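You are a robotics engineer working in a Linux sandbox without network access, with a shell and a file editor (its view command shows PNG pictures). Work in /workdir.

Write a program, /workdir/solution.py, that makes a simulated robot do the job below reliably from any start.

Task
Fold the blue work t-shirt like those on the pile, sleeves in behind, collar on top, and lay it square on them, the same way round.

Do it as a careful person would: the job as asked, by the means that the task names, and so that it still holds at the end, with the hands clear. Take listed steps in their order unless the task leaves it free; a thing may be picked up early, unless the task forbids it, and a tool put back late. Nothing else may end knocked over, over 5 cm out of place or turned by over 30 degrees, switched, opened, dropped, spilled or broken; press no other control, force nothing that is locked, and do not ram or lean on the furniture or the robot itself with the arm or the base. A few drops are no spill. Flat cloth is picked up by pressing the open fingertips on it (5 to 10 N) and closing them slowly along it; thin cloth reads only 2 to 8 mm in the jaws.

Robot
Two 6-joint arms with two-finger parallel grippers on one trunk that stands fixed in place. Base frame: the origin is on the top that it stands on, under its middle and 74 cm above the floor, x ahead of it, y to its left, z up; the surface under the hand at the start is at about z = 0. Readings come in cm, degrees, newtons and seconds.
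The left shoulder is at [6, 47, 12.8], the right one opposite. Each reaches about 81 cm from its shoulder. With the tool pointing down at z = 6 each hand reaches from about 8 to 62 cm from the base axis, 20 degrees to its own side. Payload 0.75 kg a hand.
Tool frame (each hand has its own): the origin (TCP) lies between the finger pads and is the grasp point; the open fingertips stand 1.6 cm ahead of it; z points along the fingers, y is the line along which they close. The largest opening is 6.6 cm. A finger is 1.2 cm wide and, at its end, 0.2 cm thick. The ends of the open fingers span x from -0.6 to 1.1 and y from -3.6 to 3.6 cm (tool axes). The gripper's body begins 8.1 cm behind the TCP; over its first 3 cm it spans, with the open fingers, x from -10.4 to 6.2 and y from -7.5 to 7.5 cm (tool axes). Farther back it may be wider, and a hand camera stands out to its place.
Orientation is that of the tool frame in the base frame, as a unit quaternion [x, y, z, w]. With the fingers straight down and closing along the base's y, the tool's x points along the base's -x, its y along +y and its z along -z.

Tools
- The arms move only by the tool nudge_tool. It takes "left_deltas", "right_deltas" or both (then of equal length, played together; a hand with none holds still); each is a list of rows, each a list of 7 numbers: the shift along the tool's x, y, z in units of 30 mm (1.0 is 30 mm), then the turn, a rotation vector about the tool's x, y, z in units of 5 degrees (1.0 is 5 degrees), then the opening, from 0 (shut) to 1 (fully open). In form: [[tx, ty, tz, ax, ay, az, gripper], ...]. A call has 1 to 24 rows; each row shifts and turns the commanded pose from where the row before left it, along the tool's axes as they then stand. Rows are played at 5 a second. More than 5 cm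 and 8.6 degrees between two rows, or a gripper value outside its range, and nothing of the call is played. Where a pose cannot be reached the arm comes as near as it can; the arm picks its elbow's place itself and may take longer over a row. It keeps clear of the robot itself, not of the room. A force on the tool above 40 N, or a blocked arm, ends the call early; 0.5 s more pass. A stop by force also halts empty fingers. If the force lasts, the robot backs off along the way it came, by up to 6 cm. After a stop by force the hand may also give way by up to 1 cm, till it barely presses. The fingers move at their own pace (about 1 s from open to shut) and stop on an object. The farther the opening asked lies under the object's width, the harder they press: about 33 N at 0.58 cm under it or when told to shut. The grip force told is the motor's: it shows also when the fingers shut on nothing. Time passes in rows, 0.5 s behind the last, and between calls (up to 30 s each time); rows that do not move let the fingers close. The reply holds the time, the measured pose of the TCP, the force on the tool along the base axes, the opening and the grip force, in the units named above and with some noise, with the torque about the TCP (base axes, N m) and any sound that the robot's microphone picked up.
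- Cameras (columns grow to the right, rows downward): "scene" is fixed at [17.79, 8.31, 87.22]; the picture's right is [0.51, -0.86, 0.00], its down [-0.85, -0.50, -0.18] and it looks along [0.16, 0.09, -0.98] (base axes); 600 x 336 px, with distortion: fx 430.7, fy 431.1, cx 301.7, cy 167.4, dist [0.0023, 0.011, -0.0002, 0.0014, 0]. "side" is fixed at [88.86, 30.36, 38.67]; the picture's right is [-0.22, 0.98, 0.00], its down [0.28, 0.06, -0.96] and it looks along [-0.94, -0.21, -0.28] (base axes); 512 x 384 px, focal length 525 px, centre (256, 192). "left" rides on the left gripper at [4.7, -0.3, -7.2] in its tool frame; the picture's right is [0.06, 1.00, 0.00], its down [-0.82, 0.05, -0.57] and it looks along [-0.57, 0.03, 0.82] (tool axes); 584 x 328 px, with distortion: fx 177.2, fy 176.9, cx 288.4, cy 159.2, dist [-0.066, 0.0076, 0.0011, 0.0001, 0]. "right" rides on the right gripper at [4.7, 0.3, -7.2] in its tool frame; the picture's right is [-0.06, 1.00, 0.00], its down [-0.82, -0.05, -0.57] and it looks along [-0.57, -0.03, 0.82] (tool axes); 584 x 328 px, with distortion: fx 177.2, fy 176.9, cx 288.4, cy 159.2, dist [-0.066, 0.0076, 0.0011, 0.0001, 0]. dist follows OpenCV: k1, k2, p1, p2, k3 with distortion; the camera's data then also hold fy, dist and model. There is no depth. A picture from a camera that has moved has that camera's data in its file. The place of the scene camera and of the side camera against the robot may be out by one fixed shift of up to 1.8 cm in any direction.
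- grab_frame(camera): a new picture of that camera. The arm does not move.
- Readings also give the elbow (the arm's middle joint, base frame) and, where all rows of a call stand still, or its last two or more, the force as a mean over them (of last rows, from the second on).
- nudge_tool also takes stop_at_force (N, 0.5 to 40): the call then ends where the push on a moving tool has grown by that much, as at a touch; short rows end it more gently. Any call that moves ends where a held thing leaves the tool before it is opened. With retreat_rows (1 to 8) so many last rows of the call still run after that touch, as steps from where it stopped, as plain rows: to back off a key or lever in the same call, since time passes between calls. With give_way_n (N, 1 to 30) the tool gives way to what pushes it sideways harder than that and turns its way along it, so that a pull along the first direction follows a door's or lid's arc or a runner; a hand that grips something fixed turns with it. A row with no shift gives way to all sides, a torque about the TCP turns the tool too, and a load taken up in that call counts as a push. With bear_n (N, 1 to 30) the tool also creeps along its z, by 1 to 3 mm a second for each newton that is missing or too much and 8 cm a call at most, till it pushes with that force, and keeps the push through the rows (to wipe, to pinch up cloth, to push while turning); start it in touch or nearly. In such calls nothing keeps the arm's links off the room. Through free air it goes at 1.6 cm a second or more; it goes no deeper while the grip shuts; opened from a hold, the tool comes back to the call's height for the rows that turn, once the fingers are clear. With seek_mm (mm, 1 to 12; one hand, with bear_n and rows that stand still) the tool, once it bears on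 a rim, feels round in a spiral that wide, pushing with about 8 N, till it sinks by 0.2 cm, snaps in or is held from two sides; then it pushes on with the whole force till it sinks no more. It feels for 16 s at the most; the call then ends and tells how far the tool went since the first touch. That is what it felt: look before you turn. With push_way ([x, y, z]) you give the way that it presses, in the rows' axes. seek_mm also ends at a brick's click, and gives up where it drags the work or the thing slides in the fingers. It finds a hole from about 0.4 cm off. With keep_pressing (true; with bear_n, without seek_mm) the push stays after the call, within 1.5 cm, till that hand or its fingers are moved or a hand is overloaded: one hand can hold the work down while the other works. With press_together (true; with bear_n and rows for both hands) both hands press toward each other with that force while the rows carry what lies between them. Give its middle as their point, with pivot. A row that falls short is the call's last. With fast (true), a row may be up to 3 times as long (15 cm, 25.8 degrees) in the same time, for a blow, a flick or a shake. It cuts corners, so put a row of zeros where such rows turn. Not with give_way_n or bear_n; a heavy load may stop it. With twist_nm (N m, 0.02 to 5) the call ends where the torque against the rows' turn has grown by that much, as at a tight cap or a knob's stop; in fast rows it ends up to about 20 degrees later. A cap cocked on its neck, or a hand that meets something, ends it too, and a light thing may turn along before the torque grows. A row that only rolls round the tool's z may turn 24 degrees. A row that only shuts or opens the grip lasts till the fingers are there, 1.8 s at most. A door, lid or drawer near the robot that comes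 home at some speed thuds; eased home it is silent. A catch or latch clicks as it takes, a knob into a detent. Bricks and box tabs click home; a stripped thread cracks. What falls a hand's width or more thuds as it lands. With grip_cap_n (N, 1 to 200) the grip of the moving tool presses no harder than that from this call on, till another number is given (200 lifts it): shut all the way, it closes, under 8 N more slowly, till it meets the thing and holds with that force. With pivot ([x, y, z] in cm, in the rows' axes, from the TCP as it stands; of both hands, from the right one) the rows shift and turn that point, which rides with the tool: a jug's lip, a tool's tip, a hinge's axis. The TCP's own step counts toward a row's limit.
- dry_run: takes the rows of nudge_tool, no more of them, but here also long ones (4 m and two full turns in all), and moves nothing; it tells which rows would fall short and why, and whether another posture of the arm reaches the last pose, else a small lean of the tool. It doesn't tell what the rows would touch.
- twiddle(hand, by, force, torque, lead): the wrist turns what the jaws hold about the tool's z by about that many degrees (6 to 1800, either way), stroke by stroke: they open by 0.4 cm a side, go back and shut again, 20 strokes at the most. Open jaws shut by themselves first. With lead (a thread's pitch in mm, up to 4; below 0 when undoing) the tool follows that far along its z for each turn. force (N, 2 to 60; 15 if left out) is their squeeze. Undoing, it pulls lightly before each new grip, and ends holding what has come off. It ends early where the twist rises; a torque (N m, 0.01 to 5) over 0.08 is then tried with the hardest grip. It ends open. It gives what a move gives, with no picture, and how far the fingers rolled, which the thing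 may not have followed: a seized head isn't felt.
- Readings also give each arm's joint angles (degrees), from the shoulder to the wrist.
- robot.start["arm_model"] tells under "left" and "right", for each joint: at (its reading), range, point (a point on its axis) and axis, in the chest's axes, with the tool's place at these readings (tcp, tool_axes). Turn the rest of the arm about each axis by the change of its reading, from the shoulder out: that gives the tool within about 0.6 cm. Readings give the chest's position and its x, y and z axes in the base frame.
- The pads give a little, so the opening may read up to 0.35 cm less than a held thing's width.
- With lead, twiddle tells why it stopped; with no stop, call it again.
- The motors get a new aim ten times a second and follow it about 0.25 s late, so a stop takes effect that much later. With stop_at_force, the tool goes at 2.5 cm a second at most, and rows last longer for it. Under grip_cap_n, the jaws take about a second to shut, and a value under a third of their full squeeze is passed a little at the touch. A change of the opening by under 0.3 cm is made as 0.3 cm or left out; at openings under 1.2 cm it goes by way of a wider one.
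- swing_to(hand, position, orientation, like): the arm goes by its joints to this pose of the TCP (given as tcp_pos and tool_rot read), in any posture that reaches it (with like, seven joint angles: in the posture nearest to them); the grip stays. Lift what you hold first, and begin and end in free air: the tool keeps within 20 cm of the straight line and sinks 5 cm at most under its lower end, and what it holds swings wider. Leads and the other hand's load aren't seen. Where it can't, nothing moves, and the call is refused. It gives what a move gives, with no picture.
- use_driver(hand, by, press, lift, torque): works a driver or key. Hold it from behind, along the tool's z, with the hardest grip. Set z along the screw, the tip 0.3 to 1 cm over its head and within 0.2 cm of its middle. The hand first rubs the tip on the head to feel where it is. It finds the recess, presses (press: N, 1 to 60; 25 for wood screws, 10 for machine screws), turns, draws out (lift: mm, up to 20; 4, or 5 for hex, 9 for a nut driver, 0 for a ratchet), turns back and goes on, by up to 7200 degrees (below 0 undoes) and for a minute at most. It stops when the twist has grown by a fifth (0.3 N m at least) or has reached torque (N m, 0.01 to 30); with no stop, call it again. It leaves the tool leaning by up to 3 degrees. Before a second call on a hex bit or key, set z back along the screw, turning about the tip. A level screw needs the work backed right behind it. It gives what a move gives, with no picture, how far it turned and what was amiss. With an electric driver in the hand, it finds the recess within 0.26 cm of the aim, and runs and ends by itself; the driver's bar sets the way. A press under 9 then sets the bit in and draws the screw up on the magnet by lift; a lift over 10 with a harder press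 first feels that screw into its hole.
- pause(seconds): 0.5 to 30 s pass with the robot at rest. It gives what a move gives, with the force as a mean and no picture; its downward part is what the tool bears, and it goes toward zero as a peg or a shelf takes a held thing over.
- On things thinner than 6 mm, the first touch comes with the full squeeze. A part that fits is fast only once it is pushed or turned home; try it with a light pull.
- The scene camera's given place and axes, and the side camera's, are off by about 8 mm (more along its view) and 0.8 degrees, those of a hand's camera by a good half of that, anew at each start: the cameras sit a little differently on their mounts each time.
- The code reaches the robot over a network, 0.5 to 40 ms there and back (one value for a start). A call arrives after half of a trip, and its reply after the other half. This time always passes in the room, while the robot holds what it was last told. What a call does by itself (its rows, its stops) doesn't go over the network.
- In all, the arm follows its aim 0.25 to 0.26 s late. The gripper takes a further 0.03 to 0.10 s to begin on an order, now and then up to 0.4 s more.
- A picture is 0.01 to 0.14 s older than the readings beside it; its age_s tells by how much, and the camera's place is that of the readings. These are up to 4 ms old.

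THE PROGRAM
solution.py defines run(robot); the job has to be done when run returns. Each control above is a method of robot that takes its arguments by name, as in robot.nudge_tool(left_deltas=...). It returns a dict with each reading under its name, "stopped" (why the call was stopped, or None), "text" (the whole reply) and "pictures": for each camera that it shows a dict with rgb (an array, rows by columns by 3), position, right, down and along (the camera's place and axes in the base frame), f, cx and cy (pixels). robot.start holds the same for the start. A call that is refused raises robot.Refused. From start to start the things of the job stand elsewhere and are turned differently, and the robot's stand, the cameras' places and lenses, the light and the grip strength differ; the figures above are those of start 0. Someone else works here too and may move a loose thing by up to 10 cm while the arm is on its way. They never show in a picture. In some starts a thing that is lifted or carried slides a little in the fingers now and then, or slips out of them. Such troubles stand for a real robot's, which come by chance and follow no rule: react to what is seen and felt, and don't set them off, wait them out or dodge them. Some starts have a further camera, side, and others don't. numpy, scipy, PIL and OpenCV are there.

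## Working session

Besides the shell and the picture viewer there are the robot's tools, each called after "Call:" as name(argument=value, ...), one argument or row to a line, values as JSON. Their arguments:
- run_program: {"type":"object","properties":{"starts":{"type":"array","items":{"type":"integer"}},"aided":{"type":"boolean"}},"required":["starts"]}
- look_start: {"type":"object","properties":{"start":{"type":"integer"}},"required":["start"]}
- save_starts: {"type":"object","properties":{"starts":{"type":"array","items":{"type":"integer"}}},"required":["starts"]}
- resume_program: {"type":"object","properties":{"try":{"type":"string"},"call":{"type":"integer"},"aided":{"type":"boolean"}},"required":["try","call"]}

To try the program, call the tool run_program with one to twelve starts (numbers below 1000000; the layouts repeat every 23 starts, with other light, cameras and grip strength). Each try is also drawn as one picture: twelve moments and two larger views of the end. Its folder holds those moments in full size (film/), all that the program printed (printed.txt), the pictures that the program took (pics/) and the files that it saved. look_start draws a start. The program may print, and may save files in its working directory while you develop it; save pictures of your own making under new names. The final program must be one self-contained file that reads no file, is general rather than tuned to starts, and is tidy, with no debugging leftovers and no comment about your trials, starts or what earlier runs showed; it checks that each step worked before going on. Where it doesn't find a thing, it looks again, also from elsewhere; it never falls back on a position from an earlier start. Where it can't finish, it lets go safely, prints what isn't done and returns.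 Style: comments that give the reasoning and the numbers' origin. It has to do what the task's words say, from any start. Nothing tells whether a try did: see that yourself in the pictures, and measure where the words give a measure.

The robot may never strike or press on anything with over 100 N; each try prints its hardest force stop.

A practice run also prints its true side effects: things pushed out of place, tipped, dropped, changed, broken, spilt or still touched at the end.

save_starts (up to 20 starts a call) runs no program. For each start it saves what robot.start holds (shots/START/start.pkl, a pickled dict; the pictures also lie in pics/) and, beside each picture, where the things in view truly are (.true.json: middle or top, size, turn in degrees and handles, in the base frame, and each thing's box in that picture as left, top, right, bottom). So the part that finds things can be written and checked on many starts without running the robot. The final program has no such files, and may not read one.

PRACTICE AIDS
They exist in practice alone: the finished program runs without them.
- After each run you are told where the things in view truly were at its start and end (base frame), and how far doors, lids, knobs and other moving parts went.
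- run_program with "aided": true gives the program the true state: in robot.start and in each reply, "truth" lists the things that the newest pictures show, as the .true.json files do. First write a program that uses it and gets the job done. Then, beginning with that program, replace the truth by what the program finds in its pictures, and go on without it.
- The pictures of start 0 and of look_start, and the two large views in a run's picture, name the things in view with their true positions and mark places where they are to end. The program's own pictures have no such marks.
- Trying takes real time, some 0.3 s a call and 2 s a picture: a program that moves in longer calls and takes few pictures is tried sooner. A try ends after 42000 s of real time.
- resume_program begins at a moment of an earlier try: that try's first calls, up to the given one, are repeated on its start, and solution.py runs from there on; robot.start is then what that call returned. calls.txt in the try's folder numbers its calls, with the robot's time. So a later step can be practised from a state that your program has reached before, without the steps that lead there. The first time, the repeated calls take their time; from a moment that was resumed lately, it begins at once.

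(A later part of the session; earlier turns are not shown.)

```bash
cd /workdir; cat src/arms.py src/dbg.py
```

```text
from sight import *
import time  # DBG
from dbg import *  # DBG

P, N = 'P', 'N'
BOTH = (P, N)
SIGN = {P: 1, N: -1}
SHOULDER = {h: np.array([6., 47. * SIGN[h], 12.8]) for h in BOTH}
UPPER, FORE, HAND = 30.58, 30.0, 19.97
DOWN = Rot.from_quat([0, 1, 0, 0])
OUT = 'outward'

class Stopped(Exception):
    """A step has not gone as planned."""

def azimuth(hand, p):
    return angle(np.asarray(p[:2]) - SHOULDER[hand][:2])

def lean(hand, p, wish=0., ease=56.):
    """Outward tilt nearest to wish with which the hand reaches p; None if none does."""
    t = np.arange(-30., 135., .5)
    r = np.hypot(*(np.asarray(p[:2]) - SHOULDER[hand][:2])) - HAND * np.sin(np.radians(t))
    z = p[2] - SHOULDER[hand][2] + HAND * np.cos(np.radians(t))
    d = np.hypot(r, z)
    c = np.clip(d, 5, UPPER + FORE - 1e-6)
    upper = np.degrees(np.arctan2(r, z) - np.arccos((UPPER**2 + c * c - FORE**2) / (2 * UPPER * c)))
    bend = 180 - np.degrees(np.arccos((UPPER**2 + FORE**2 - c * c) / (2 * UPPER * FORE)))
    wrist = 180 - upper - bend - t
    ok = (d < 59.6) & (wrist > 12) & (wrist < 120) & (upper < 79) & (r > 5)
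    if not ok.any():
        return None
    cost = np.abs(t - wish) + 3 * np.maximum(d - ease, 0)**2 + .05 * np.maximum(35 - wrist, 0)**2
    return float(t[np.argmin(np.where(ok, cost, np.inf))])

def can_pinch(hand, p, most=38):
    tilt = lean(hand, [p[0], p[1], 1], 0, 58.8)
    return tilt is not None and tilt <= most and np.linalg.norm(p[:2] - SHOULDER[hand][:2]) > 16 and np.linalg.norm(p[:2]) > 11

class Arms:
    """pose = x, y, z, twist, wished tilt, grip in the mirrored frame"""
    def __init__(s, robot):
        s.robot, s.side, s.last = robot, 1, robot.start
        s.name = {P: 'left', N: 'right'}
        s.pose, s.rot = {}, {}
        for h in BOTH:
            s.sync(h)
    def swap(s):
        s.side = -s.side
        s.name, s.rot = ({P: d[N], N: d[P]} for d in (s.name, s.rot))
        s.pose = {P: s.pose[N] * [1, -1, 1, -1, 1, 1], N: s.pose[P] * [1, -1, 1, -1, 1, 1]}
    def mirror(s, p):
        return np.array(p, float) * [1, s.side, 1]
    def at(s, h):
        return s.mirror(s.last[s.name[h] + '_tcp_pos'])
    def opening(s, h):
        return s.last[s.name[h] + '_opening']
    def holds(s, h):
        return s.pose[h][5] == 0 and s.opening(h) > .08
    def orientation(s, h, q, tilt):
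        a = azimuth(h, q)
        return Rot.from_euler('ZY', [s.side * a, -tilt], degrees=True) * DOWN * Rot.from_euler('z', s.side * (a - q[3]), degrees=True)
    def sync(s, h):
        s.rot[h] = R = Rot.from_quat(s.last[s.name[h] + '_tool_rot'])
        p = s.at(h)
        a = azimuth(h, p)
        z = s.mirror(R.apply([0, 0, 1]))
        tilt = np.degrees(np.arctan2(z[:2] @ heading(a), -z[2]))
        roll = s.side * np.degrees((s.orientation(h, [*p, a], tilt).inv() * R).as_rotvec()[2])
        s.pose[h] = np.r_[p, a - roll, 0., min(1., s.opening(h) / 6.6) if s.opening(h) > 1.2 else 0.]
    def reachable(s, h, q, ease):
        q = q.copy()
        q[3] = np.clip(q[3], azimuth(h, q) - 160, azimuth(h, q) + 160)
        for _ in range(120):
            tilt = lean(h, q, q[4], ease)
            if tilt is not None:
                return q, tilt
            d = q[:3] - SHOULDER[h]
            q[:3] += -.3 * unit(d) if np.linalg.norm(d) > 62 else .3 * unit(d * [1, 1, 0])
        raise Stopped('out of reach')
    def go(s, *ways, step=9., ease=56.):
        hands = [h for h in BOTH if any(h in w for w in ways)]
        cur = {h: s.pose[h].copy() for h in hands}
        rows, poses, fast = {h: [] for h in hands}, [], False
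        pos, rot = {h: s.pose[h][:3].copy() for h in hands}, {h: s.rot[h] for h in hands}
        for w in ways:
            goal = {h: cur[h].copy() for h in hands}
            for h in hands:
                for i, v in enumerate(w.get(h, ())):
                    if v is not None:
                        goal[h][i] = azimuth(h, goal[h]) if v is OUT else v
            n = w.get('rows') or int(np.ceil(max(1, *[np.linalg.norm(goal[h][:3] - cur[h][:3]) / w.get('step', step) for h in hands])))
            for k in range(1, n + 1):
                aim = {}
                for h in hands:
                    q, tilt = s.reachable(h, cur[h] + (goal[h] - cur[h]) * k / n, ease)
                    aim[h] = q, s.orientation(h, q, tilt)
                    if k == n and np.linalg.norm(q[:3]-goal[h][:3])>.5: log('   clipped',h,rr(goal[h][:3]),rr(q[:3]))  # DBG
                turn = {h: (rot[h].inv() * aim[h][1]).as_rotvec() for h in hands}
                parts = int(np.ceil(max(1, *[max(np.degrees(np.linalg.norm(turn[h])) / 22, np.linalg.norm(aim[h][0][:3] - pos[h]) / 14) for h in hands])))
                shift = {h: (aim[h][0][:3] - pos[h]) / parts for h in hands}
                for _ in range(parts):
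                    for h in hands:
                        rv = turn[h] / parts
                        rows[h].append([float(v) for v in (*rot[h].inv().apply(s.mirror(shift[h])) / 3, *np.degrees(rv) / 5, np.clip(aim[h][0][5], 0, 1))])
                        fast |= bool(np.linalg.norm(shift[h]) > 4.95 or np.degrees(np.linalg.norm(rv)) > 8.5)
                        pos[h], rot[h] = pos[h] + shift[h], rot[h] * Rot.from_rotvec(rv)
                    poses.append({h: (np.r_[pos[h], aim[h][0][3:]], rot[h]) for h in hands})
            cur = goal
        for i in range(0, len(poses), 24):
            try:
                s.last = s.robot.nudge_tool(**{s.name[h] + '_deltas': rows[h][i:i + 24] for h in hands}, fast=fast)
            except s.robot.Refused as refusal:
                raise Stopped(str(refusal))
            for h, (q, R) in poses[min(i + 24, len(poses)) - 1].items():
                s.pose[h], s.rot[h] = q, R
            log_move(s, hands, len(poses))  # DBG
            if s.last['stopped'] or 'out of reach' in s.last['text']:
                for h in hands:
                    s.sync(h)
                raise Stopped(s.last['stopped'] or 'a row fell short')
    def twist_for(s, h, p, along, tilt):
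        """twist that closes the fingers along the given direction (deg), as far as the tilt allows"""
        a = azimuth(h, p)
        most = 90 if tilt < 7 else np.degrees(np.arcsin(7 / tilt))
        return a - np.clip(wrap(a - along + 90, 180), -most, most)
    def pinch(s, spots, gap=.55, z=0., above=10., wish=0.):
        """spots: hand -> (x, y, closing direction)"""
        for deeper in (0, .2):
            over, low = {}, {}
            for h, (x, y, along) in spots.items():
                tilt = lean(h, [x, y, z + 1], wish, 58.8) or 0
                over[h] = [x, y, z + above, s.twist_for(h, (x, y), along, tilt), tilt, gap]
                press = min(.8, np.linalg.norm([x, y] - SHOULDER[h][:2]) / 50) + deeper
                low[h] = z + 1.8 * np.cos(np.radians(tilt)) + .55 * np.sin(np.radians(tilt)) - press
            def shut(*shares):
                return [{**{h: [None] * 5 + [gap * g] for h in spots}, 'rows': 1} for g in shares]
            try:
                s.go(over, {h: [None, None, low[h] + 2.5] for h in spots}, {**{h: [None, None, low[h]] for h in spots}, 'rows': 2}, *shut(1, .75, .5, .25, 0, 0, 0), ease=58.8)
            except Stopped as why:
                if 'left the tool' not in str(why):
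                    raise
                s.go(*shut(0, 0, 0), ease=58.8)
            spots = {h: place for h, place in spots.items() if not s.holds(h)}
            if not spots:
                return
            s.release(spots, up=2)
        raise Stopped('the pinch is empty')
    def release(s, hands, gap=.45, up=12):
        s.go({**{h: [None, None, s.pose[h][2] + .1, None, None, gap] for h in hands}, 'rows': 1},
             {**{h: [None, None, s.pose[h][2] + .5] for h in hands}, 'rows': 3},
             {h: [None, None, s.pose[h][2] + up] for h in hands}, step=4.5)
import time, os, pickle, numpy as np, cv2
import sight as S
LOG=open('log.txt','a',buffering=1); T0=time.time()
try: ST=int(os.getcwd().split('start')[-1].split('_')[0])
except ValueError: ST=0
LOOKS=[]
def log(*a): LOG.write(' '.join(map(str,a))+'\n')
def rr(v,n=1): return np.round(np.array(v,float),n).tolist()
def log_move(s,hands,n):
    L=s.last
    log(f"t={L['time']} w={time.time()-T0:.0f} n={n}", *[f"{h}{rr(s.pose[h][[0,1,2,3]])} t{np.degrees(np.arccos(np.clip(-s.rot[h].apply([0,0,1])[2],-1,1))):.0f} e{rr(s.at(h)-s.pose[h][:3])} F{rr(s.mirror(L[s.name[h]+'_contact_force']),0)} o{s.opening(h)}" for h in hands])
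    ex=[l for l in L['text'].split('\n') if l.strip() and (not l.startswith(('left','right','time','chest','stops so')) or 'reach' in l)]
    if ex: log('    >>',ex)
def remember(job,replies):
    tr={}
    for r in replies:
        for t in r.get('truth',[]):
            if t['name'].startswith('blue'): tr['tee']=t
            elif t['name'].startswith('folded') and t['centre'][2]>4: tr['pile']=t
    LOOKS.append(dict(cams=[list(r['pictures'])[0] for r in replies],side=job.arms.side,truth=tr,table=job.table,pile=job.pile,pose={h:q.copy() for h,q in job.arms.pose.items()},tag=None))
    pickle.dump(LOOKS,open('looks.pkl','wb'))
    if 'tee' in tr: t=tr['tee']; log('  # truth',{k:t[k] for k in ('centre','own_corners','neck','lies_open','top_z') if k in t},tr.get('pile',{}).get('centre'),tr.get('pile',{}).get('yaw'))
def draw(plan,lines=(),dots=(),truth=None,side=1):
    im=np.clip(plan.rgb*300,0,255).astype(np.uint8)[:,:,::-1].copy(); im=cv2.resize(im,None,fx=2,fy=2,interpolation=cv2.INTER_CUBIC)
    C=lambda p:(S.cell(np.array(p,float))[...,::-1]*2+.5).round().astype(np.int32)
    for x in range(0,70,10):
        for y in range(-80,81,10): cv2.circle(im,tuple(C([x,y]).tolist()),3 if x*y==0 else 1,(90,90,90),-1)
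    for l,c in zip(lines,[(0,0,255),(0,200,0),(0,160,255),(255,0,255)]*3): cv2.polylines(im,[C(l)],False,c,1,cv2.LINE_AA)
    for d in dots: cv2.circle(im,tuple(C(d).tolist()),4,(0,255,255),-1)
    if truth and 'tee' in truth:
        for k in truth['tee']['own_corners']+[truth['tee']['neck']]: cv2.circle(im,tuple(C([k[0],k[1]*side]).tolist()),3,(255,0,255),-1)
    return im[::-1,::-1]
def note(tag,plan,lines=(),dots=(),**kw):
    L=LOOKS[-1]; L['tag']=tag; pickle.dump(LOOKS,open('looks.pkl','wb'))
    log('  #',len(LOOKS)-1,tag,{k:rr(v,2) for k,v in kw.items()},'area',round(plan.area),'dots',rr(dots))
    cv2.imwrite(f'v{len(LOOKS)-1:02d}_{tag}.jpg',draw(plan,lines,dots,L['truth'],L['side']))
def snap(job,tag,cams=('scene','side')):
    rs=[]
    for c in cams:
        try: rs.append(job.robot.grab_frame(camera=c))
        except job.robot.Refused: pass
    remember(job,rs); LOOKS[-1]['tag']=tag; pickle.dump(LOOKS,open('looks.pkl','wb')); log('  #',len(LOOKS)-1,tag)
```

```bash
cd /workdir; cat src/vision.py src/sight.py
```

```text
import cv2, numpy as np
from scipy.optimize import least_squares
from scipy.spatial.transform import Rotation as Rot
from scipy import ndimage

UNSEEN, TABLE, CLOTH, BEYOND = 0, 1, 2, 3
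PLATES = np.array([[6., 47.], [6., -47.]])
PLATE_HALF = 10.2
PX = 4.
MAP_X, MAP_Y = (-26., 82.), (-100., 100.)
GRID = np.stack(np.meshgrid(np.arange(*MAP_X, 1 / PX), np.arange(*MAP_Y, 1 / PX), indexing='ij'), -1)

def unit(v):
    v = np.asarray(v, float)
    return v / np.maximum(np.linalg.norm(v, axis=-1, keepdims=True), 1e-9)
def heading(deg):
    return np.stack([np.cos(np.radians(deg)), np.sin(np.radians(deg))], -1)
def angle(v):
    return float(np.degrees(np.arctan2(v[1], v[0])))
def cell(p):
    return (np.asarray(p, float)[..., :2] - [MAP_X[0], MAP_Y[0]]) * PX
def sample(image, p, order=0):
    return ndimage.map_coordinates(image, np.moveaxis(cell(p), -1, 0), order=order, mode='constant')

class View:
    def __init__(s, picture, side):
        s.flip = np.array([1., side, 1.])
        s.pos = np.array(picture['position'], float) * s.flip
        s.axes = np.array([picture[k] for k in ('right', 'down', 'along')], float) * s.flip
        s.focal = np.array([picture['f'], picture.get('fy', picture['f'])])
        s.centre = np.array([picture['cx'], picture['cy']])
        s.dist = np.array(picture.get('dist', np.zeros(5)), float)
        rgb = cv2.GaussianBlur(np.asarray(picture['rgb'], np.float32), (0, 0), .7) + 3
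        patch = s.read(rgb, GRID[cell([5, 0]).astype(int)[0]:cell([48, 0]).astype(int)[0]:4, 220:580:4], 0).reshape(-1, 3)
        patch = patch[patch.min(1) > 0]
        light = patch.sum(1)
        white = np.median(patch[light >= .8 * np.percentile(light, 95)], 0)
        s.rgb = rgb / white
        smooth = cv2.GaussianBlur(s.rgb, (0, 0), .8)
        blue, green = np.log(smooth[..., 2] / smooth[..., 0]), np.log(smooth[..., 1] / smooth[..., 0])
        light = s.rgb.mean(2)
        s.label = np.full(light.shape, UNSEEN, np.uint8)
        s.label[(blue < -.17) & (light > .15)] = BEYOND
        s.label[blue > .22] = CLOTH
        s.label[(blue > .22) & (green > .5)] = BEYOND
        s.label[(light > .64) & (np.abs(blue) < .17)] = TABLE
        s.edges = {k: s.outline(k) for k in (TABLE, CLOTH)}
    def mirror(s):
        s.pos, s.axes = s.pos * [1, -1, 1], s.axes * [1, -1, 1]
    def pixel(s, p, z):
        q = (np.concatenate([p[..., :2], np.full_like(p[..., :1], z)], -1) - s.pos) @ s.axes.T
        xy = q[..., :2] / np.maximum(q[..., 2:], 1e-3)
        r = (xy * xy).sum(-1, keepdims=True)
        px = xy * (1 + s.dist[0] * r + s.dist[1] * r * r) * s.focal + s.centre
        return np.where(r < 6, px, -99).astype(np.float32)
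    def read(s, image, p, z, how=cv2.INTER_LINEAR):
        return cv2.remap(image, s.pixel(p, z), None, how)
    def rays(s, px):
        K = np.array([[s.focal[0], 0, s.centre[0]], [0, s.focal[1], s.centre[1]], [0, 0, 1]])
        xy = cv2.undistortPoints(px.reshape(-1, 1, 2).astype(float), K, s.dist).reshape(-1, 2)
        return np.c_[xy, np.ones(len(xy))]
    def outline(s, kind):
        """Border of one kind: ray of each point, ray of a neighbour along the border and outside it, and what lies outside"""
        soft = cv2.GaussianBlur((s.label == kind).astype(np.float32), (0, 0), 1.2)
        gx, gy = cv2.Sobel(soft, cv2.CV_32F, 1, 0, scale=1 / 8), cv2.Sobel(soft, cv2.CV_32F, 0, 1, scale=1 / 8)
        inside = (soft > .5).astype(np.uint8)
        rim = inside > cv2.erode(inside, np.ones((3, 3), np.uint8))
        rim[:4], rim[-4:], rim[:, :4], rim[:, -4:] = 0, 0, 0, 0
        v, u = np.nonzero(rim & (np.hypot(gx, gy) > .15))
        if not len(v): v, u = np.array([5]), np.array([5])
        g = np.c_[gx[v, u], gy[v, u]]
        out = -unit(g)
        px = np.c_[u, v] + out * ((soft[v, u] - .5) / np.maximum(np.linalg.norm(g, axis=1), .1))[:, None]
        beyond = ndimage.map_coordinates(s.label, (px + 3.5 * out).T[::-1], order=0, mode='nearest')
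        return s.rays(px), s.rays(px + out[:, ::-1] * [1, -1]), s.rays(px + out), beyond
    def ground(s, rays, z, nudge=np.zeros(6)):
        d = rays @ s.axes @ Rot.from_rotvec(np.radians(nudge[:3])).as_matrix().T
        o = s.pos + nudge[3:]
        return o[:2] + d[:, :2] * ((o[2] - z) / np.maximum(-d[:, 2], .05))[:, None]
    def border(s, kind, z, nudge=np.zeros(6)):
        rays, along, out, beyond = s.edges[kind]
        p = s.ground(rays, z, nudge)
        t = unit(s.ground(along, z, nudge) - p)
        n = t[:, ::-1] * [1, -1]
        return p, n * np.sign(((s.ground(out, z, nudge) - p) * n).sum(1))[:, None], beyond
    def settle(s, nudge):
        s.axes, s.pos = s.axes @ Rot.from_rotvec(np.radians(nudge[:3])).as_matrix().T, s.pos + nudge[3:]

SIDES = np.array([[1., 0], [-1, 0], [0, 1], [0, -1]])
SIDE_FROM = (44., 0., 40., 40.)
OCTAGON = heading(np.array([-135., -90, -45, 0, 45, 90, 135]))

def mode(values, width):
    v = np.sort(values)
    count = np.searchsorted(v, v + width) - np.arange(len(v))
    i = count.argmax()
    return float(np.median(v[i:i + count[i]])), int(count[i])

def register(views, spreads, table=None):
    """Correct the views' poses by the base plates and the table's edges."""
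    fixed = table is not None
    table = np.array(table, float) if fixed else np.full(4, np.nan)
    x = np.zeros((len(views), 6))
    for gate in (6., 4., 2.5, 1.2, .7):
        found, seen = [], [[] for _ in SIDES]
        for i, v in enumerate(views):
            p, n, beyond = v.border(TABLE, .2, x[i])
            close = np.linalg.norm(p - v.pos[:2], axis=1) < 1.7 * v.pos[2]
            for centre in PLATES:
                for normal in OCTAGON:
                    d = p - centre
                    ok = close & (beyond == UNSEEN) & (n @ normal < -.95) & (np.abs(d @ [normal[1], -normal[0]]) < 3.2 + gate) & (np.abs(d @ normal - PLATE_HALF) < gate)
                    if ok.sum() >= 4:
                        middle, count = mode(d[ok] @ normal, 1.)
                        ok &= np.abs(d @ normal - middle) < .6
                        found.append((i, v.edges[TABLE][0][ok], normal, centre @ normal + PLATE_HALF, None, min(1, count / 15)))
            for k, normal in enumerate(SIDES):
                ok = close & (beyond == BEYOND) & (n @ normal > .96) & (p @ normal > SIDE_FROM[k])
                if fixed:
                    ok &= np.abs(p @ normal - table[k]) < 2 * gate
                if ok.sum() >= 25:
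                    middle, count = mode(p[ok] @ normal, gate)
                    ok &= np.abs(p @ normal - middle) < gate
                    if count >= 25:
                        found.append((i, v.edges[TABLE][0][ok], normal, None, k, 1.5))
                        seen[k].append(middle)
        if not fixed:
            table = np.array([np.median(m) if m else np.nan for m in seen])
        found = [(i, rays[::max(1, len(rays) // 25)], *rest) for i, rays, *rest in found]
        def residuals(z):
            nudges, sides = z[:-4].reshape(-1, 6), z[-4:]
            r = [((views[i].ground(rays, .2, nudges[i]) @ normal) - (at if k is None else sides[k])) * weight / .15 / np.sqrt(len(rays))
                 for i, rays, normal, at, k, weight in found]
            return np.concatenate(r + [(nudges / spreads).ravel(), (sides - np.nan_to_num(table)) * (20 if fixed else .01)])
        z = least_squares(residuals, np.r_[x.ravel(), np.nan_to_num(table)], loss='soft_l1', max_nfev=8).x
        x = z[:-4].reshape(-1, 6)
        if not fixed:
            table = np.where(np.isnan(table), np.nan, z[-4:])
    for v, nudge in zip(views, x):
        v.settle(nudge)
    for i, v in enumerate(views):
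        v.nudge = x[i]
        v.marks = (sum(f[0] == i and f[4] is None for f in found), sum(f[0] == i and f[4] is not None for f in found))
    return table
SCENE_SPREAD = np.array([.7, .7, .7, 1.2, 1.2, 1.6])
HAND_SPREAD = np.array([3., 3., 3., .6, .6, .6])
from vision import *

class Outline:
    """A closed pattern outline as points 1 cm apart with outward normals. Axes: across the shirt, and toward its collar."""
    def __init__(s, half):
        half = np.array(half, float) * [1, -1]
        s.corners = np.r_[half, half[::-1] * [-1, 1]]
        points, normals = [], []
        for a, b in zip(s.corners, np.roll(s.corners, -1, 0)):
            n = int(round(np.linalg.norm(b - a)))
            points += [a + (b - a) * (k + .5) / n for k in range(n)]
            normals += [unit(b - a)[::-1] * [-1, 1]] * n
        s.points, s.normals = np.array(points), np.array(normals)
        s.u, s.v = s.points[:, 0], -s.points[:, 1]

TOP = [(0, 1.8), (4, 1.4), (7.3, 0), (8.8, 1.6)]
LENGTH, HALF_BODY, HALF_FOLDED, FOLDED_LENGTH = 65., 23.5, 14., 35.4
SHIRT = Outline(TOP + [(20.3, 6), (36.5, 17), (28, 28.5), (23.7, 25.5), (HALF_BODY, LENGTH)])
PILE = Outline(np.array(TOP + [(HALF_FOLDED, 4.2), (13.2, FOLDED_LENGTH)]) - [0, FOLDED_LENGTH / 2])
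PILE_TOP = 5.9

def turned(p, deg):
    c, s = heading(deg)
    return np.asarray(p, float) @ np.array([[c, s], [-s, c]])
def placed(pose, p):
    return turned(p, pose[2]) + pose[:2]
def local(pose, p):
    return turned(np.asarray(p, float) - pose[:2], -pose[2])
def spot(pose, u, v):
    return placed(pose, [u, -v])
def wrap(deg, turn=360):
    return (deg + turn / 2) % turn - turn / 2
def mirrored(pose):
    return np.array([pose[0], -pose[1], wrap(180 - pose[2])])
def signed_distance(mask):
    inside, outside = (cv2.distanceTransform(m.astype(np.uint8), cv2.DIST_L2, 5) for m in (mask, ~mask))
    return cv2.GaussianBlur(np.where(mask, .5 - inside, outside - .5) / PX, (0, 0), 1.)
def filled(polygon):
    mask = np.zeros(GRID.shape[:2], np.uint8)
    cv2.fillPoly(mask, [np.round(cell(polygon)[:, ::-1] * 16).astype(np.int32)], 1, shift=4)
    return mask > 0
PILE_DISTANCE = signed_distance(filled(PILE.corners + [25, 0]))
def from_pile(pose, p):
    q = cell(local(pose, p) + [25, 0])
    return ndimage.map_coordinates(PILE_DISTANCE, np.moveaxis(q, -1, 0), order=1, mode='nearest')

class Plan:
    """The cloth at one height, seen from above and merged from all views."""
    def __init__(s, views, table, z=.4, pile=None, hanging=False):
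        s.views = views
        vote, weight, free = (np.zeros(GRID.shape[:2], np.float32) for _ in range(3))
        s.rgb, colour_weight = np.zeros((*GRID.shape[:2], 3), np.float32), vote + 1e-6
        for v in views:
            says = cv2.GaussianBlur(np.float32([0, -1, 1, -1])[v.label], (0, 0), .7)
            says = v.read(says, GRID, z)
            if pile is not None:
                rim = placed(pile, PILE.corners * 1.1)
                shadow = np.r_[rim, v.pos[:2] + (rim - v.pos[:2]) * v.pos[2] / (v.pos[2] - PILE_TOP - 1)]
                says[filled(cv2.convexHull(shadow.astype(np.float32))[:, 0])] = 0
            sharp = (v.focal[0] * v.pos[2] / (((GRID - v.pos[:2])**2).sum(-1) + v.pos[2]**2))**3
            vote, weight, free = vote + says * sharp, weight + np.abs(says) * sharp, np.minimum(free, says)
            s.rgb += v.read(v.rgb, GRID, z) * (np.abs(says) * sharp)[..., None]
            colour_weight += np.abs(says) * sharp
        s.rgb /= colour_weight[..., None]
        far, near, left, right = np.nan_to_num(table, nan=99) - .7
        x, y = GRID[..., 0], GRID[..., 1]
        top = (x < min(far, 70)) & (x > -min(near, 12)) & (y < left) & (y > -right) & (np.hypot(x, y) > 5)
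        s.known = top & (weight > .3)
        cloth = s.known & (vote > 0)
        if hanging:
            cloth &= free > -.5
        cloth = ndimage.binary_fill_holes(cv2.morphologyEx(cloth.astype(np.uint8), cv2.MORPH_OPEN, np.ones((3, 3), np.uint8)))
        parts, count = ndimage.label(cloth)
        sizes = np.bincount(parts.ravel(), minlength=2)[1:] / PX**2
        s.cloth = np.isin(parts, 1 + np.flatnonzero(sizes > max(15, .15 * sizes.max())))
        s.known |= s.cloth
        s.area = s.cloth.sum() / PX**2
        s.evidence = np.where(s.cloth, 1., np.where(s.known, -1., 0.)).astype(np.float32)
        nearest = ndimage.distance_transform_edt(~s.known, return_distances=False, return_indices=True)
        s.distance = signed_distance(s.cloth[tuple(nearest)]).clip(-99, 99)
        s.slope = np.gradient(cv2.GaussianBlur(s.distance, (0, 0), 2.), 1 / PX)
        s.trusted = cv2.erode(s.known.astype(np.uint8), np.ones((3, 3), np.uint8))

    def search(s, points, normals, turns, anchor=None, solid=None):
        """Pose at which cloth lies just inside the given outline points and none just outside."""
        step, reach = int(PX), int(np.linalg.norm(points, axis=1).max()) + 5
        coarse = cv2.GaussianBlur(s.evidence, (0, 0), 2.)[::step, ::step]
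        best = -np.inf, None
        for turn in turns:
            kernel = np.zeros((2 * reach + 1,) * 2, np.float32)
            for offset in (-3, -1.2, 1.2, 3):
                np.add.at(kernel, tuple(np.round(turned(points + offset * normals, turn) + reach).astype(int).T), -np.sign(offset) / 4 / len(points))
            if solid is not None:
                np.add.at(kernel, tuple(np.round(turned(solid, turn) + reach).astype(int).T), 1 / len(solid))
            score = cv2.filter2D(coarse, -1, kernel, borderType=cv2.BORDER_CONSTANT)
            if anchor is not None:
                point, at, slack = anchor
                score -= .1 * (np.linalg.norm(GRID[::step, ::step] + turned(point, turn) - at, axis=-1) / slack)**2
            i = np.unravel_index(score.argmax(), score.shape)
            if score[i] > best[0]:
                best = score[i], np.r_[GRID[::step, ::step][i], turn]
        return best[1]

    def fit(s, points, normals, pose, weights=1.):
        """Refine a pose; also gives the share of the points in view that lie within 1 cm of the cloth's edge."""
        pose, middle = np.array(pose, float), np.average(points, 0, np.ones(len(points)) * weights)
        for gate in (3, 3, 2, 2, 1.5, 1, 1, .7, .7, .7):
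            p, n, pivot = placed(pose, points), turned(normals, pose[2]), placed(pose, middle)
            miss, seen = sample(s.distance, p, 1), sample(s.trusted, p) * weights
            facing = (np.stack([sample(g, p, 1) for g in s.slope], -1) * n).sum(1) > .6
            w = seen * facing / (1 + (miss / gate)**2)**2
            arm = p - pivot
            J = np.c_[n, np.radians(arm[:, 0] * n[:, 1] - arm[:, 1] * n[:, 0])]
            move = np.linalg.solve(J.T @ (J * w[:, None]) + np.diag([.5, .5, .02]), -J.T @ (w * miss))
            pose[2] += move[2]
            pose[:2] = pivot + move[:2] - turned(middle, pose[2])
        return pose, float((seen * facing * (np.abs(miss) < 1)).sum() / max(seen.sum(), .6 * np.sum(np.ones(len(points)) * weights)))

    def fit_near(s, outline, pose, u, v, radius):
        return s.fit(outline.points, outline.normals, pose, np.exp(-(np.hypot(outline.u - u, outline.v - v) / radius)**4))

    def fit_part(s, part, pose):
        return s.fit(SHIRT.points[part], SHIRT.normals[part], pose)

    def rim(s, start, direction):
        """Where the cloth ends, going from start in this direction (degrees): the median of three rays 1 cm apart."""
        steps = np.arange(0, 60, .1)
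        rays = start + np.arange(-1, 2)[:, None, None] * heading(direction + 90) + steps[:, None] * heading(direction)
        outside = sample(s.distance, rays, 1) >= 0
        outside[:, -1] = True
        return start + np.median(steps[outside.argmax(1)]) * heading(direction)

    def ink(s, within):
        """Places of the white and of the yellow lettering."""
        red, blue = s.rgb[..., 0], s.rgb[..., 2]
        inked = within & (red > 1.6 * np.median(red[within]))
        yellow = inked & (red > 1.15 * blue)
        return GRID[inked & (blue > 1.25 * np.median(blue[within]))], GRID[yellow]

def find_pile(views, table, guess=None, top=PILE_TOP):
    plan = Plan(views, table, top)
    solid = np.mgrid[-12:12.1:2, -14:16.1:2].reshape(2, -1).T * [1, -1]
    if guess is None:
        pose = plan.search(PILE.points, PILE.normals, range(0, 360, 6), solid=solid)
        white, yellow = plan.ink(plan.cloth & (from_pile(pose, GRID) < -4))
        if len(white) and len(yellow) and local(pose, white.mean(0))[1] < local(pose, yellow.mean(0))[1]:
            pose[2] += 180
    else:
        pose = plan.search(PILE.points, PILE.normals, guess[2] + np.arange(-24, 25, 6), (np.zeros(2), guess[:2], 10), solid)
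    for gate in (4, 2, 1.2):
        rims, weights = [], []
        for v in views:
            rays, _, _, beyond = v.edges[TABLE]
            p = np.stack([v.ground(rays, z) for z in np.linspace(.6, top - .4, 4)])
            ok = (np.abs(from_pile(pose, p).min(0)) < gate) & (beyond == CLOTH)
            rims.append(p[:, ok])
            weights.append(np.full(ok.sum(), v.focal[0] / np.linalg.norm(v.pos - [*pose[:2], 0]) / 5))
        rims, weights = np.concatenate(rims, 1), np.concatenate(weights)
        if len(weights) < 40:
            return None, 0.
        pose = least_squares(lambda q: from_pile(q, rims).min(0) * weights, pose, loss='cauchy', f_scale=.4, diff_step=1e-3, x_scale=[1, 1, 4]).x
    pose[2] = wrap(pose[2])
    return pose, float(sample(plan.evidence, placed(pose, solid)).mean())
```

```bash
cd /workdir; for f in sm ev vs lk rp ed pst lobes heaps mock2; do echo "## $f"; cat tools/$f.py; done; ls runs/013_start5; cat runs/013_start5/printed.txt | head -120
```

```text
## sm
# sm.py run starts... : one line per start
import sys,re,glob
run=sys.argv[1]; sts=sys.argv[2:] or sorted((d.split('start')[1] for d in glob.glob(f'/workdir/runs/{run}_start*')),key=int)
for st in sts:
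    out=[]
    for l in open(f'/workdir/runs/{run}_start{st}/log.txt'):
        if m:=re.match(r'  # span (\S+)',l): out.append('s%.0f'%float(m[1]))
        elif m:=re.match(r"  # (\d+) lobe.*'share': ([\d.]+)",l): out.append(f'lobe{m[2]}')
        elif m:=re.match(r"  # (\d+) laid.*'shares': (\[.*?\]), 'yellow': (\d+)",l): out.append(f'LAID{m[2].replace(" ","")}y{m[3]}')
        elif m:=re.match(r'  # (\d+) (heap|tail|turn|tuck|strip|packet|done)',l): out.append(m[2])
        elif l.startswith('STOP'):
            l=re.sub(r'stopped in row \d+ \((\w)\w+ hand\): ',r'\1:',l[8:].strip()); out.append('!'+l.replace('the held thing left the tool','slip').replace('no shoulder shows','')[:24].split(';')[0])
    print(st,' '.join(out))
## ev
# ev.py run start... : compact log (events only, plus the move before each stop)
import sys,re
run=sys.argv[1]; n=int(sys.argv[2])
for st in sys.argv[3:]:
    L=[l.rstrip() for l in open(f'/workdir/runs/{run}_start{st}/log.txt') if '# truth' not in l]
    print('==',st); out=[]
    for i,l in enumerate(L):
        near=any('>>' in x or 'STOP' in x for x in L[i+1:i+1+n])
        if l.startswith('t=') and not near: continue
        if re.match(r'  # (\d+ (hang|up|above|reverse|down|stopped)$|pile|table)',l): continue
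        l=re.sub(r' w=\d+','',l).replace('; the commanded pose is now the measured one','').replace('.0,',',').replace('.0]',']').replace(', ',',')
        print(l[:190])
## vs
# vs.py run pattern ncols scale x0 x1 y0 y1 starts... : sheet of the program's plan drawings
import sys,glob,cv2,os; sys.path.insert(0,'/workdir/tools')
from vw import sheet
run,pat,n,sc=sys.argv[1],sys.argv[2],int(sys.argv[3]),float(sys.argv[4]); x0,x1,y0,y1=map(float,sys.argv[5:9]); ims=[]
for a in sys.argv[9:]:
    st,_,ix=a.partition(':')
    fs=sorted(f for p in pat.split(',') for f in glob.glob(f'/workdir/runs/{run}_start{st}/v*_{p}.jpg'))
    if ix: fs=[fs[int(i)] for i in ix.split(',') if -len(fs)<=int(i)<len(fs)]
    for f in fs:
        im=cv2.imread(f)[int((82-x1)*8):int((82-x0)*8),int((100-y1)*8):int((100-y0)*8)]
        im=cv2.resize(im,None,fx=sc/8,fy=sc/8,interpolation=cv2.INTER_AREA); cv2.putText(im,st+' '+os.path.basename(f)[1:-4],(3,14),0,.5,(0,0,255),1); ims.append(im)
print(len(ims)); sheet(ims,n,'/workdir/out/a.png')
## lk
import pickle,glob,re,sys; sys.path[:0]=['/workdir/tools','/workdir/src']
from vw import *
def looks(run,st):
    d=f'/workdir/runs/{run}_start{st}'; L=pickle.load(open(d+'/looks.pkl','rb'))
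    fs=sorted((f for f in glob.glob(d+'/pics/*.png') if not f.split('/')[-1].startswith('000')),key=lambda f:int(f.split('/')[-1].split('_')[0])); i=0
    for l in L:
        l['files']=dict(zip(l['cams'],fs[i:i+len(l['cams'])])); i+=len(l['cams'])
    return L
if __name__=='__main__':
    # lk.py run tags cams ncols width [crop l,t,r,b fractions] starts
    run,tags,cams,n,w,crop=sys.argv[1],sys.argv[2].split(','),sys.argv[3].split(','),int(sys.argv[4]),int(sys.argv[5]),list(map(float,sys.argv[6].split(','))); ims=[]
    for st in sys.argv[7:]:
        for c in cams:
            for k,l in enumerate(looks(run,st)):
                if l['tag'] in tags and c in l['files']:
                    im=cv2.imread(l['files'][c]); H,W=im.shape[:2]; im=im[int(crop[1]*H):int(crop[3]*H),int(crop[0]*W):int(crop[2]*W)]
                    im=np.clip(im*(200/np.percentile(im,97)),0,255).astype(np.uint8)
                    im=cv2.resize(im,(w,int(w*im.shape[0]/im.shape[1])),interpolation=cv2.INTER_AREA); cv2.putText(im,f"{st} {k} {l['tag']}",(3,14),0,.5,(0,0,255),1); ims.append(im)
    print(len(ims)); sheet(ims,n,'/workdir/out/a.png')
## rp
"""replay of a look: Plan from saved pictures"""
import sys,json; sys.path[:0]=['/workdir/tools','/workdir/src']
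from lk import looks
from sight import *
def pic(f):
    d=json.load(open(f[:-4]+'.json')); d=d.get('camera',d) if isinstance(d.get('camera'),dict) else d
    d['rgb']=cv2.imread(f)[:,:,::-1]; return d
def views_of(run,st,k,L=None):
    L=L or looks(run,st); l0,l=L[0],L[k]
    V0=[View(pic(f),l0['side']) for f in l0['files'].values()]
    register(V0,np.array([SCENE_SPREAD]+[HAND_SPREAD]*(len(V0)-1)))
    sc=V0[0]
    if l0['side']!=l['side']: sc.mirror()
    V=[View(pic(f),l['side']) for c,f in l['files'].items() if c!='side']
    V[0].pos,V[0].axes=sc.pos,sc.axes
    if len(V)>1: register(V[1:],np.array([HAND_SPREAD]*(len(V)-1)),l['table'])
    return V,l
def plan_of(run,st,k,L=None,**kw):
    V,l=views_of(run,st,k,L); kw.setdefault('pile',l['pile'])
    return Plan(V,l['table'],**kw),l
## ed
class Ed:
    def __init__(s,p): s.p=p; s.s=open(p).read()
    def rep(s,a,b):
        assert s.s.count(a)==1,(s.s.count(a),a); s.s=s.s.replace(a,b)
    def between(s,a,b,new):
        i=s.s.index(a); j=s.s.index(b,i); s.s=s.s[:i]+new+s.s[j:]
    def save(s): open(s.p,'w').write(s.s)
## pst
# pst.py runs... : pinch statistics by distance from the shoulder
import sys,re,glob,numpy as np
R=[]
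for run in sys.argv[1:]:
  for f in glob.glob(f'/workdir/runs/{run}_start*/log.txt'):
    L=open(f).read().split('\n')
    for i,l in enumerate(L):
        if not l.startswith('t='): continue
        for m in re.finditer(r'([PN])(\[.*?\]) t(\d+) e(\[.*?\]) F(\[.*?\]) o(\S+)',l):
            p,e,F=eval(m[2]),eval(m[4]),eval(m[5])
            if p[2]<1.9 and float(m[6])<3:
                r=np.hypot(p[0]-6,p[1]-(47 if m[1]=='P' else -47)); R.append((r,int(m[3]),p[2],p[2]+e[2],F[2],float(m[6]),'limit' in L[i+1]))
R=np.array(R)
for a,b in ((0,20),(20,24),(24,30),(30,36),(36,42),(42,48),(48,54),(54,60),(60,80)):
    q=R[(R[:,0]>=a)&(R[:,0]<b)]; ok=q[q[:,6]==0]
    if len(ok): print(a,b,'n',len(q),'stops',int(q[:,6].sum()),'cmd %.2f'%ok[:,2].mean(),'z',np.percentile(ok[:,3],[5,50,95]).round(2),'F',np.percentile(ok[:,4],[5,50,95]).round(),'empty',int((ok[:,5]<.08).sum()))
## lobes
import sys,re,glob,pickle; sys.path[:0]=['/workdir/tools','/workdir/src']
from rp import *
out=[]
for run in sys.argv[1:]:
  for d in sorted(glob.glob(f'/workdir/runs/{run}_start*')):
    st=d.split('start')[1]; L=looks(run,st)
    for m in re.finditer(r"# (\d+) lobe.*'share': ([\d.]+)",open(d+'/log.txt').read()):
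        k=int(m[1])
        if float(m[2])<.9:
            pl,l=plan_of(run,st,k,L,hanging=True); pl.views=None; pl.rgb=pl.rgb.astype(np.float16); out.append((run,st,k,pl,l))
pickle.dump(out,open('/tmp/lobes.pkl','wb')); print(len(out))
## heaps
import sys,re,glob,pickle; sys.path[:0]=['/workdir/tools','/workdir/src']
from rp import *
out=[]
for run in sys.argv[1:]:
  for d in sorted(glob.glob(f'/workdir/runs/{run}_start*')):
    st=d.split('start')[1]
    try: L=looks(run,st)
    except Exception as e: continue
    ks=[k for k,l in enumerate(L) if l['tag']=='heap' and 'tee' in l['truth'] and l['truth']['tee']['lies_open']<.16+0*k]
    if not ks: continue
    try: pl,l=plan_of(run,st,ks[0],L,hanging=True)
    except Exception as e: print(run,st,e); continue
    out.append((run,st,pl.cloth,np.clip(pl.rgb*300,0,255).astype(np.uint8),l))
pickle.dump(out,open('/tmp/heaps.pkl','wb')); print(len(out))
## mock2
"""kinematic stand-in with fixed pictures, to catch coding errors only"""
import sys,os,pickle; sys.path[:0]=['/workdir/tools','/workdir/src']
from mock import *
st=3; d=f'/tmp/mock_start{sys.argv[1]}'; os.system(f'rm -rf {d}; mkdir -p {d}'); os.chdir(d)
import job as J
from rp import pic,looks
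L=looks('010',3); cur=[0]
class M(Mock):
    def grab_frame(s,camera):
        if camera=='side': raise s.Refused('no')
        f=L[cur[0]]['files']; f=f if camera in f else L[7]['files']
        return {'pictures':{camera:pic(f[camera])},'truth':s.truth}
r=M(st); j=J.Job(r); j.survey()
def see(self,guess,top=0): self.pile=np.array(guess); J.log('  # pile',J.rr(guess)); return self.views()
J.Job.see_pile=see
j.make_room()
A=np.array
def t(k,f,*a):
    cur[0]=k
    try: return f(*a)
    except J.Stopped as e: J.log('STOP',f.__name__,e)
t(3,lambda: j.take_corner(j.views())); t(4,j.take_tail); t(5,j.lay_by_side,72)
for sp in (30,47): j.arms.go(j.pair(36,-5,52,sp)); t(5,j.trail,sp)
j.arms.release(J.BOTH)
cur[0]=7; pl,pose=j.spread(); t(7,j.turn_over,pl,pose,pose); t(7,j.recover); j.arms.release(J.BOTH); t(7,j.fold_near,pl,pose); ea=J.edge_at; J.edge_at=lambda plan,pose,side,v: side*13.5; t(7,j.fold_far)
if sys.argv[1]=='1': j.square=90.; j.pile[2]=j.home[2]=90.
J.edge_at=lambda plan,pose,side,v: side*13.5
t(10,j.fold_across,A([25,31,0.]))
J.Job.find_packet=lambda s,pl,m:(A([12.5,-19,90.]),27,36)
t(10,j.stack); t(10,j.slide_pile,j.home,1.8)
calls.txt
film
film.png
log.txt
looks.pkl
pics
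printed.txt
solution.py
v03_heap.jpg
v05_tail.jpg
v06_lobe.jpg
v07_laid.jpg
v07_tuck.jpg
v08_laid.jpg
v08_tuck.jpg
v09_strip.jpg
v11_packet.jpg
v15_done.jpg
```

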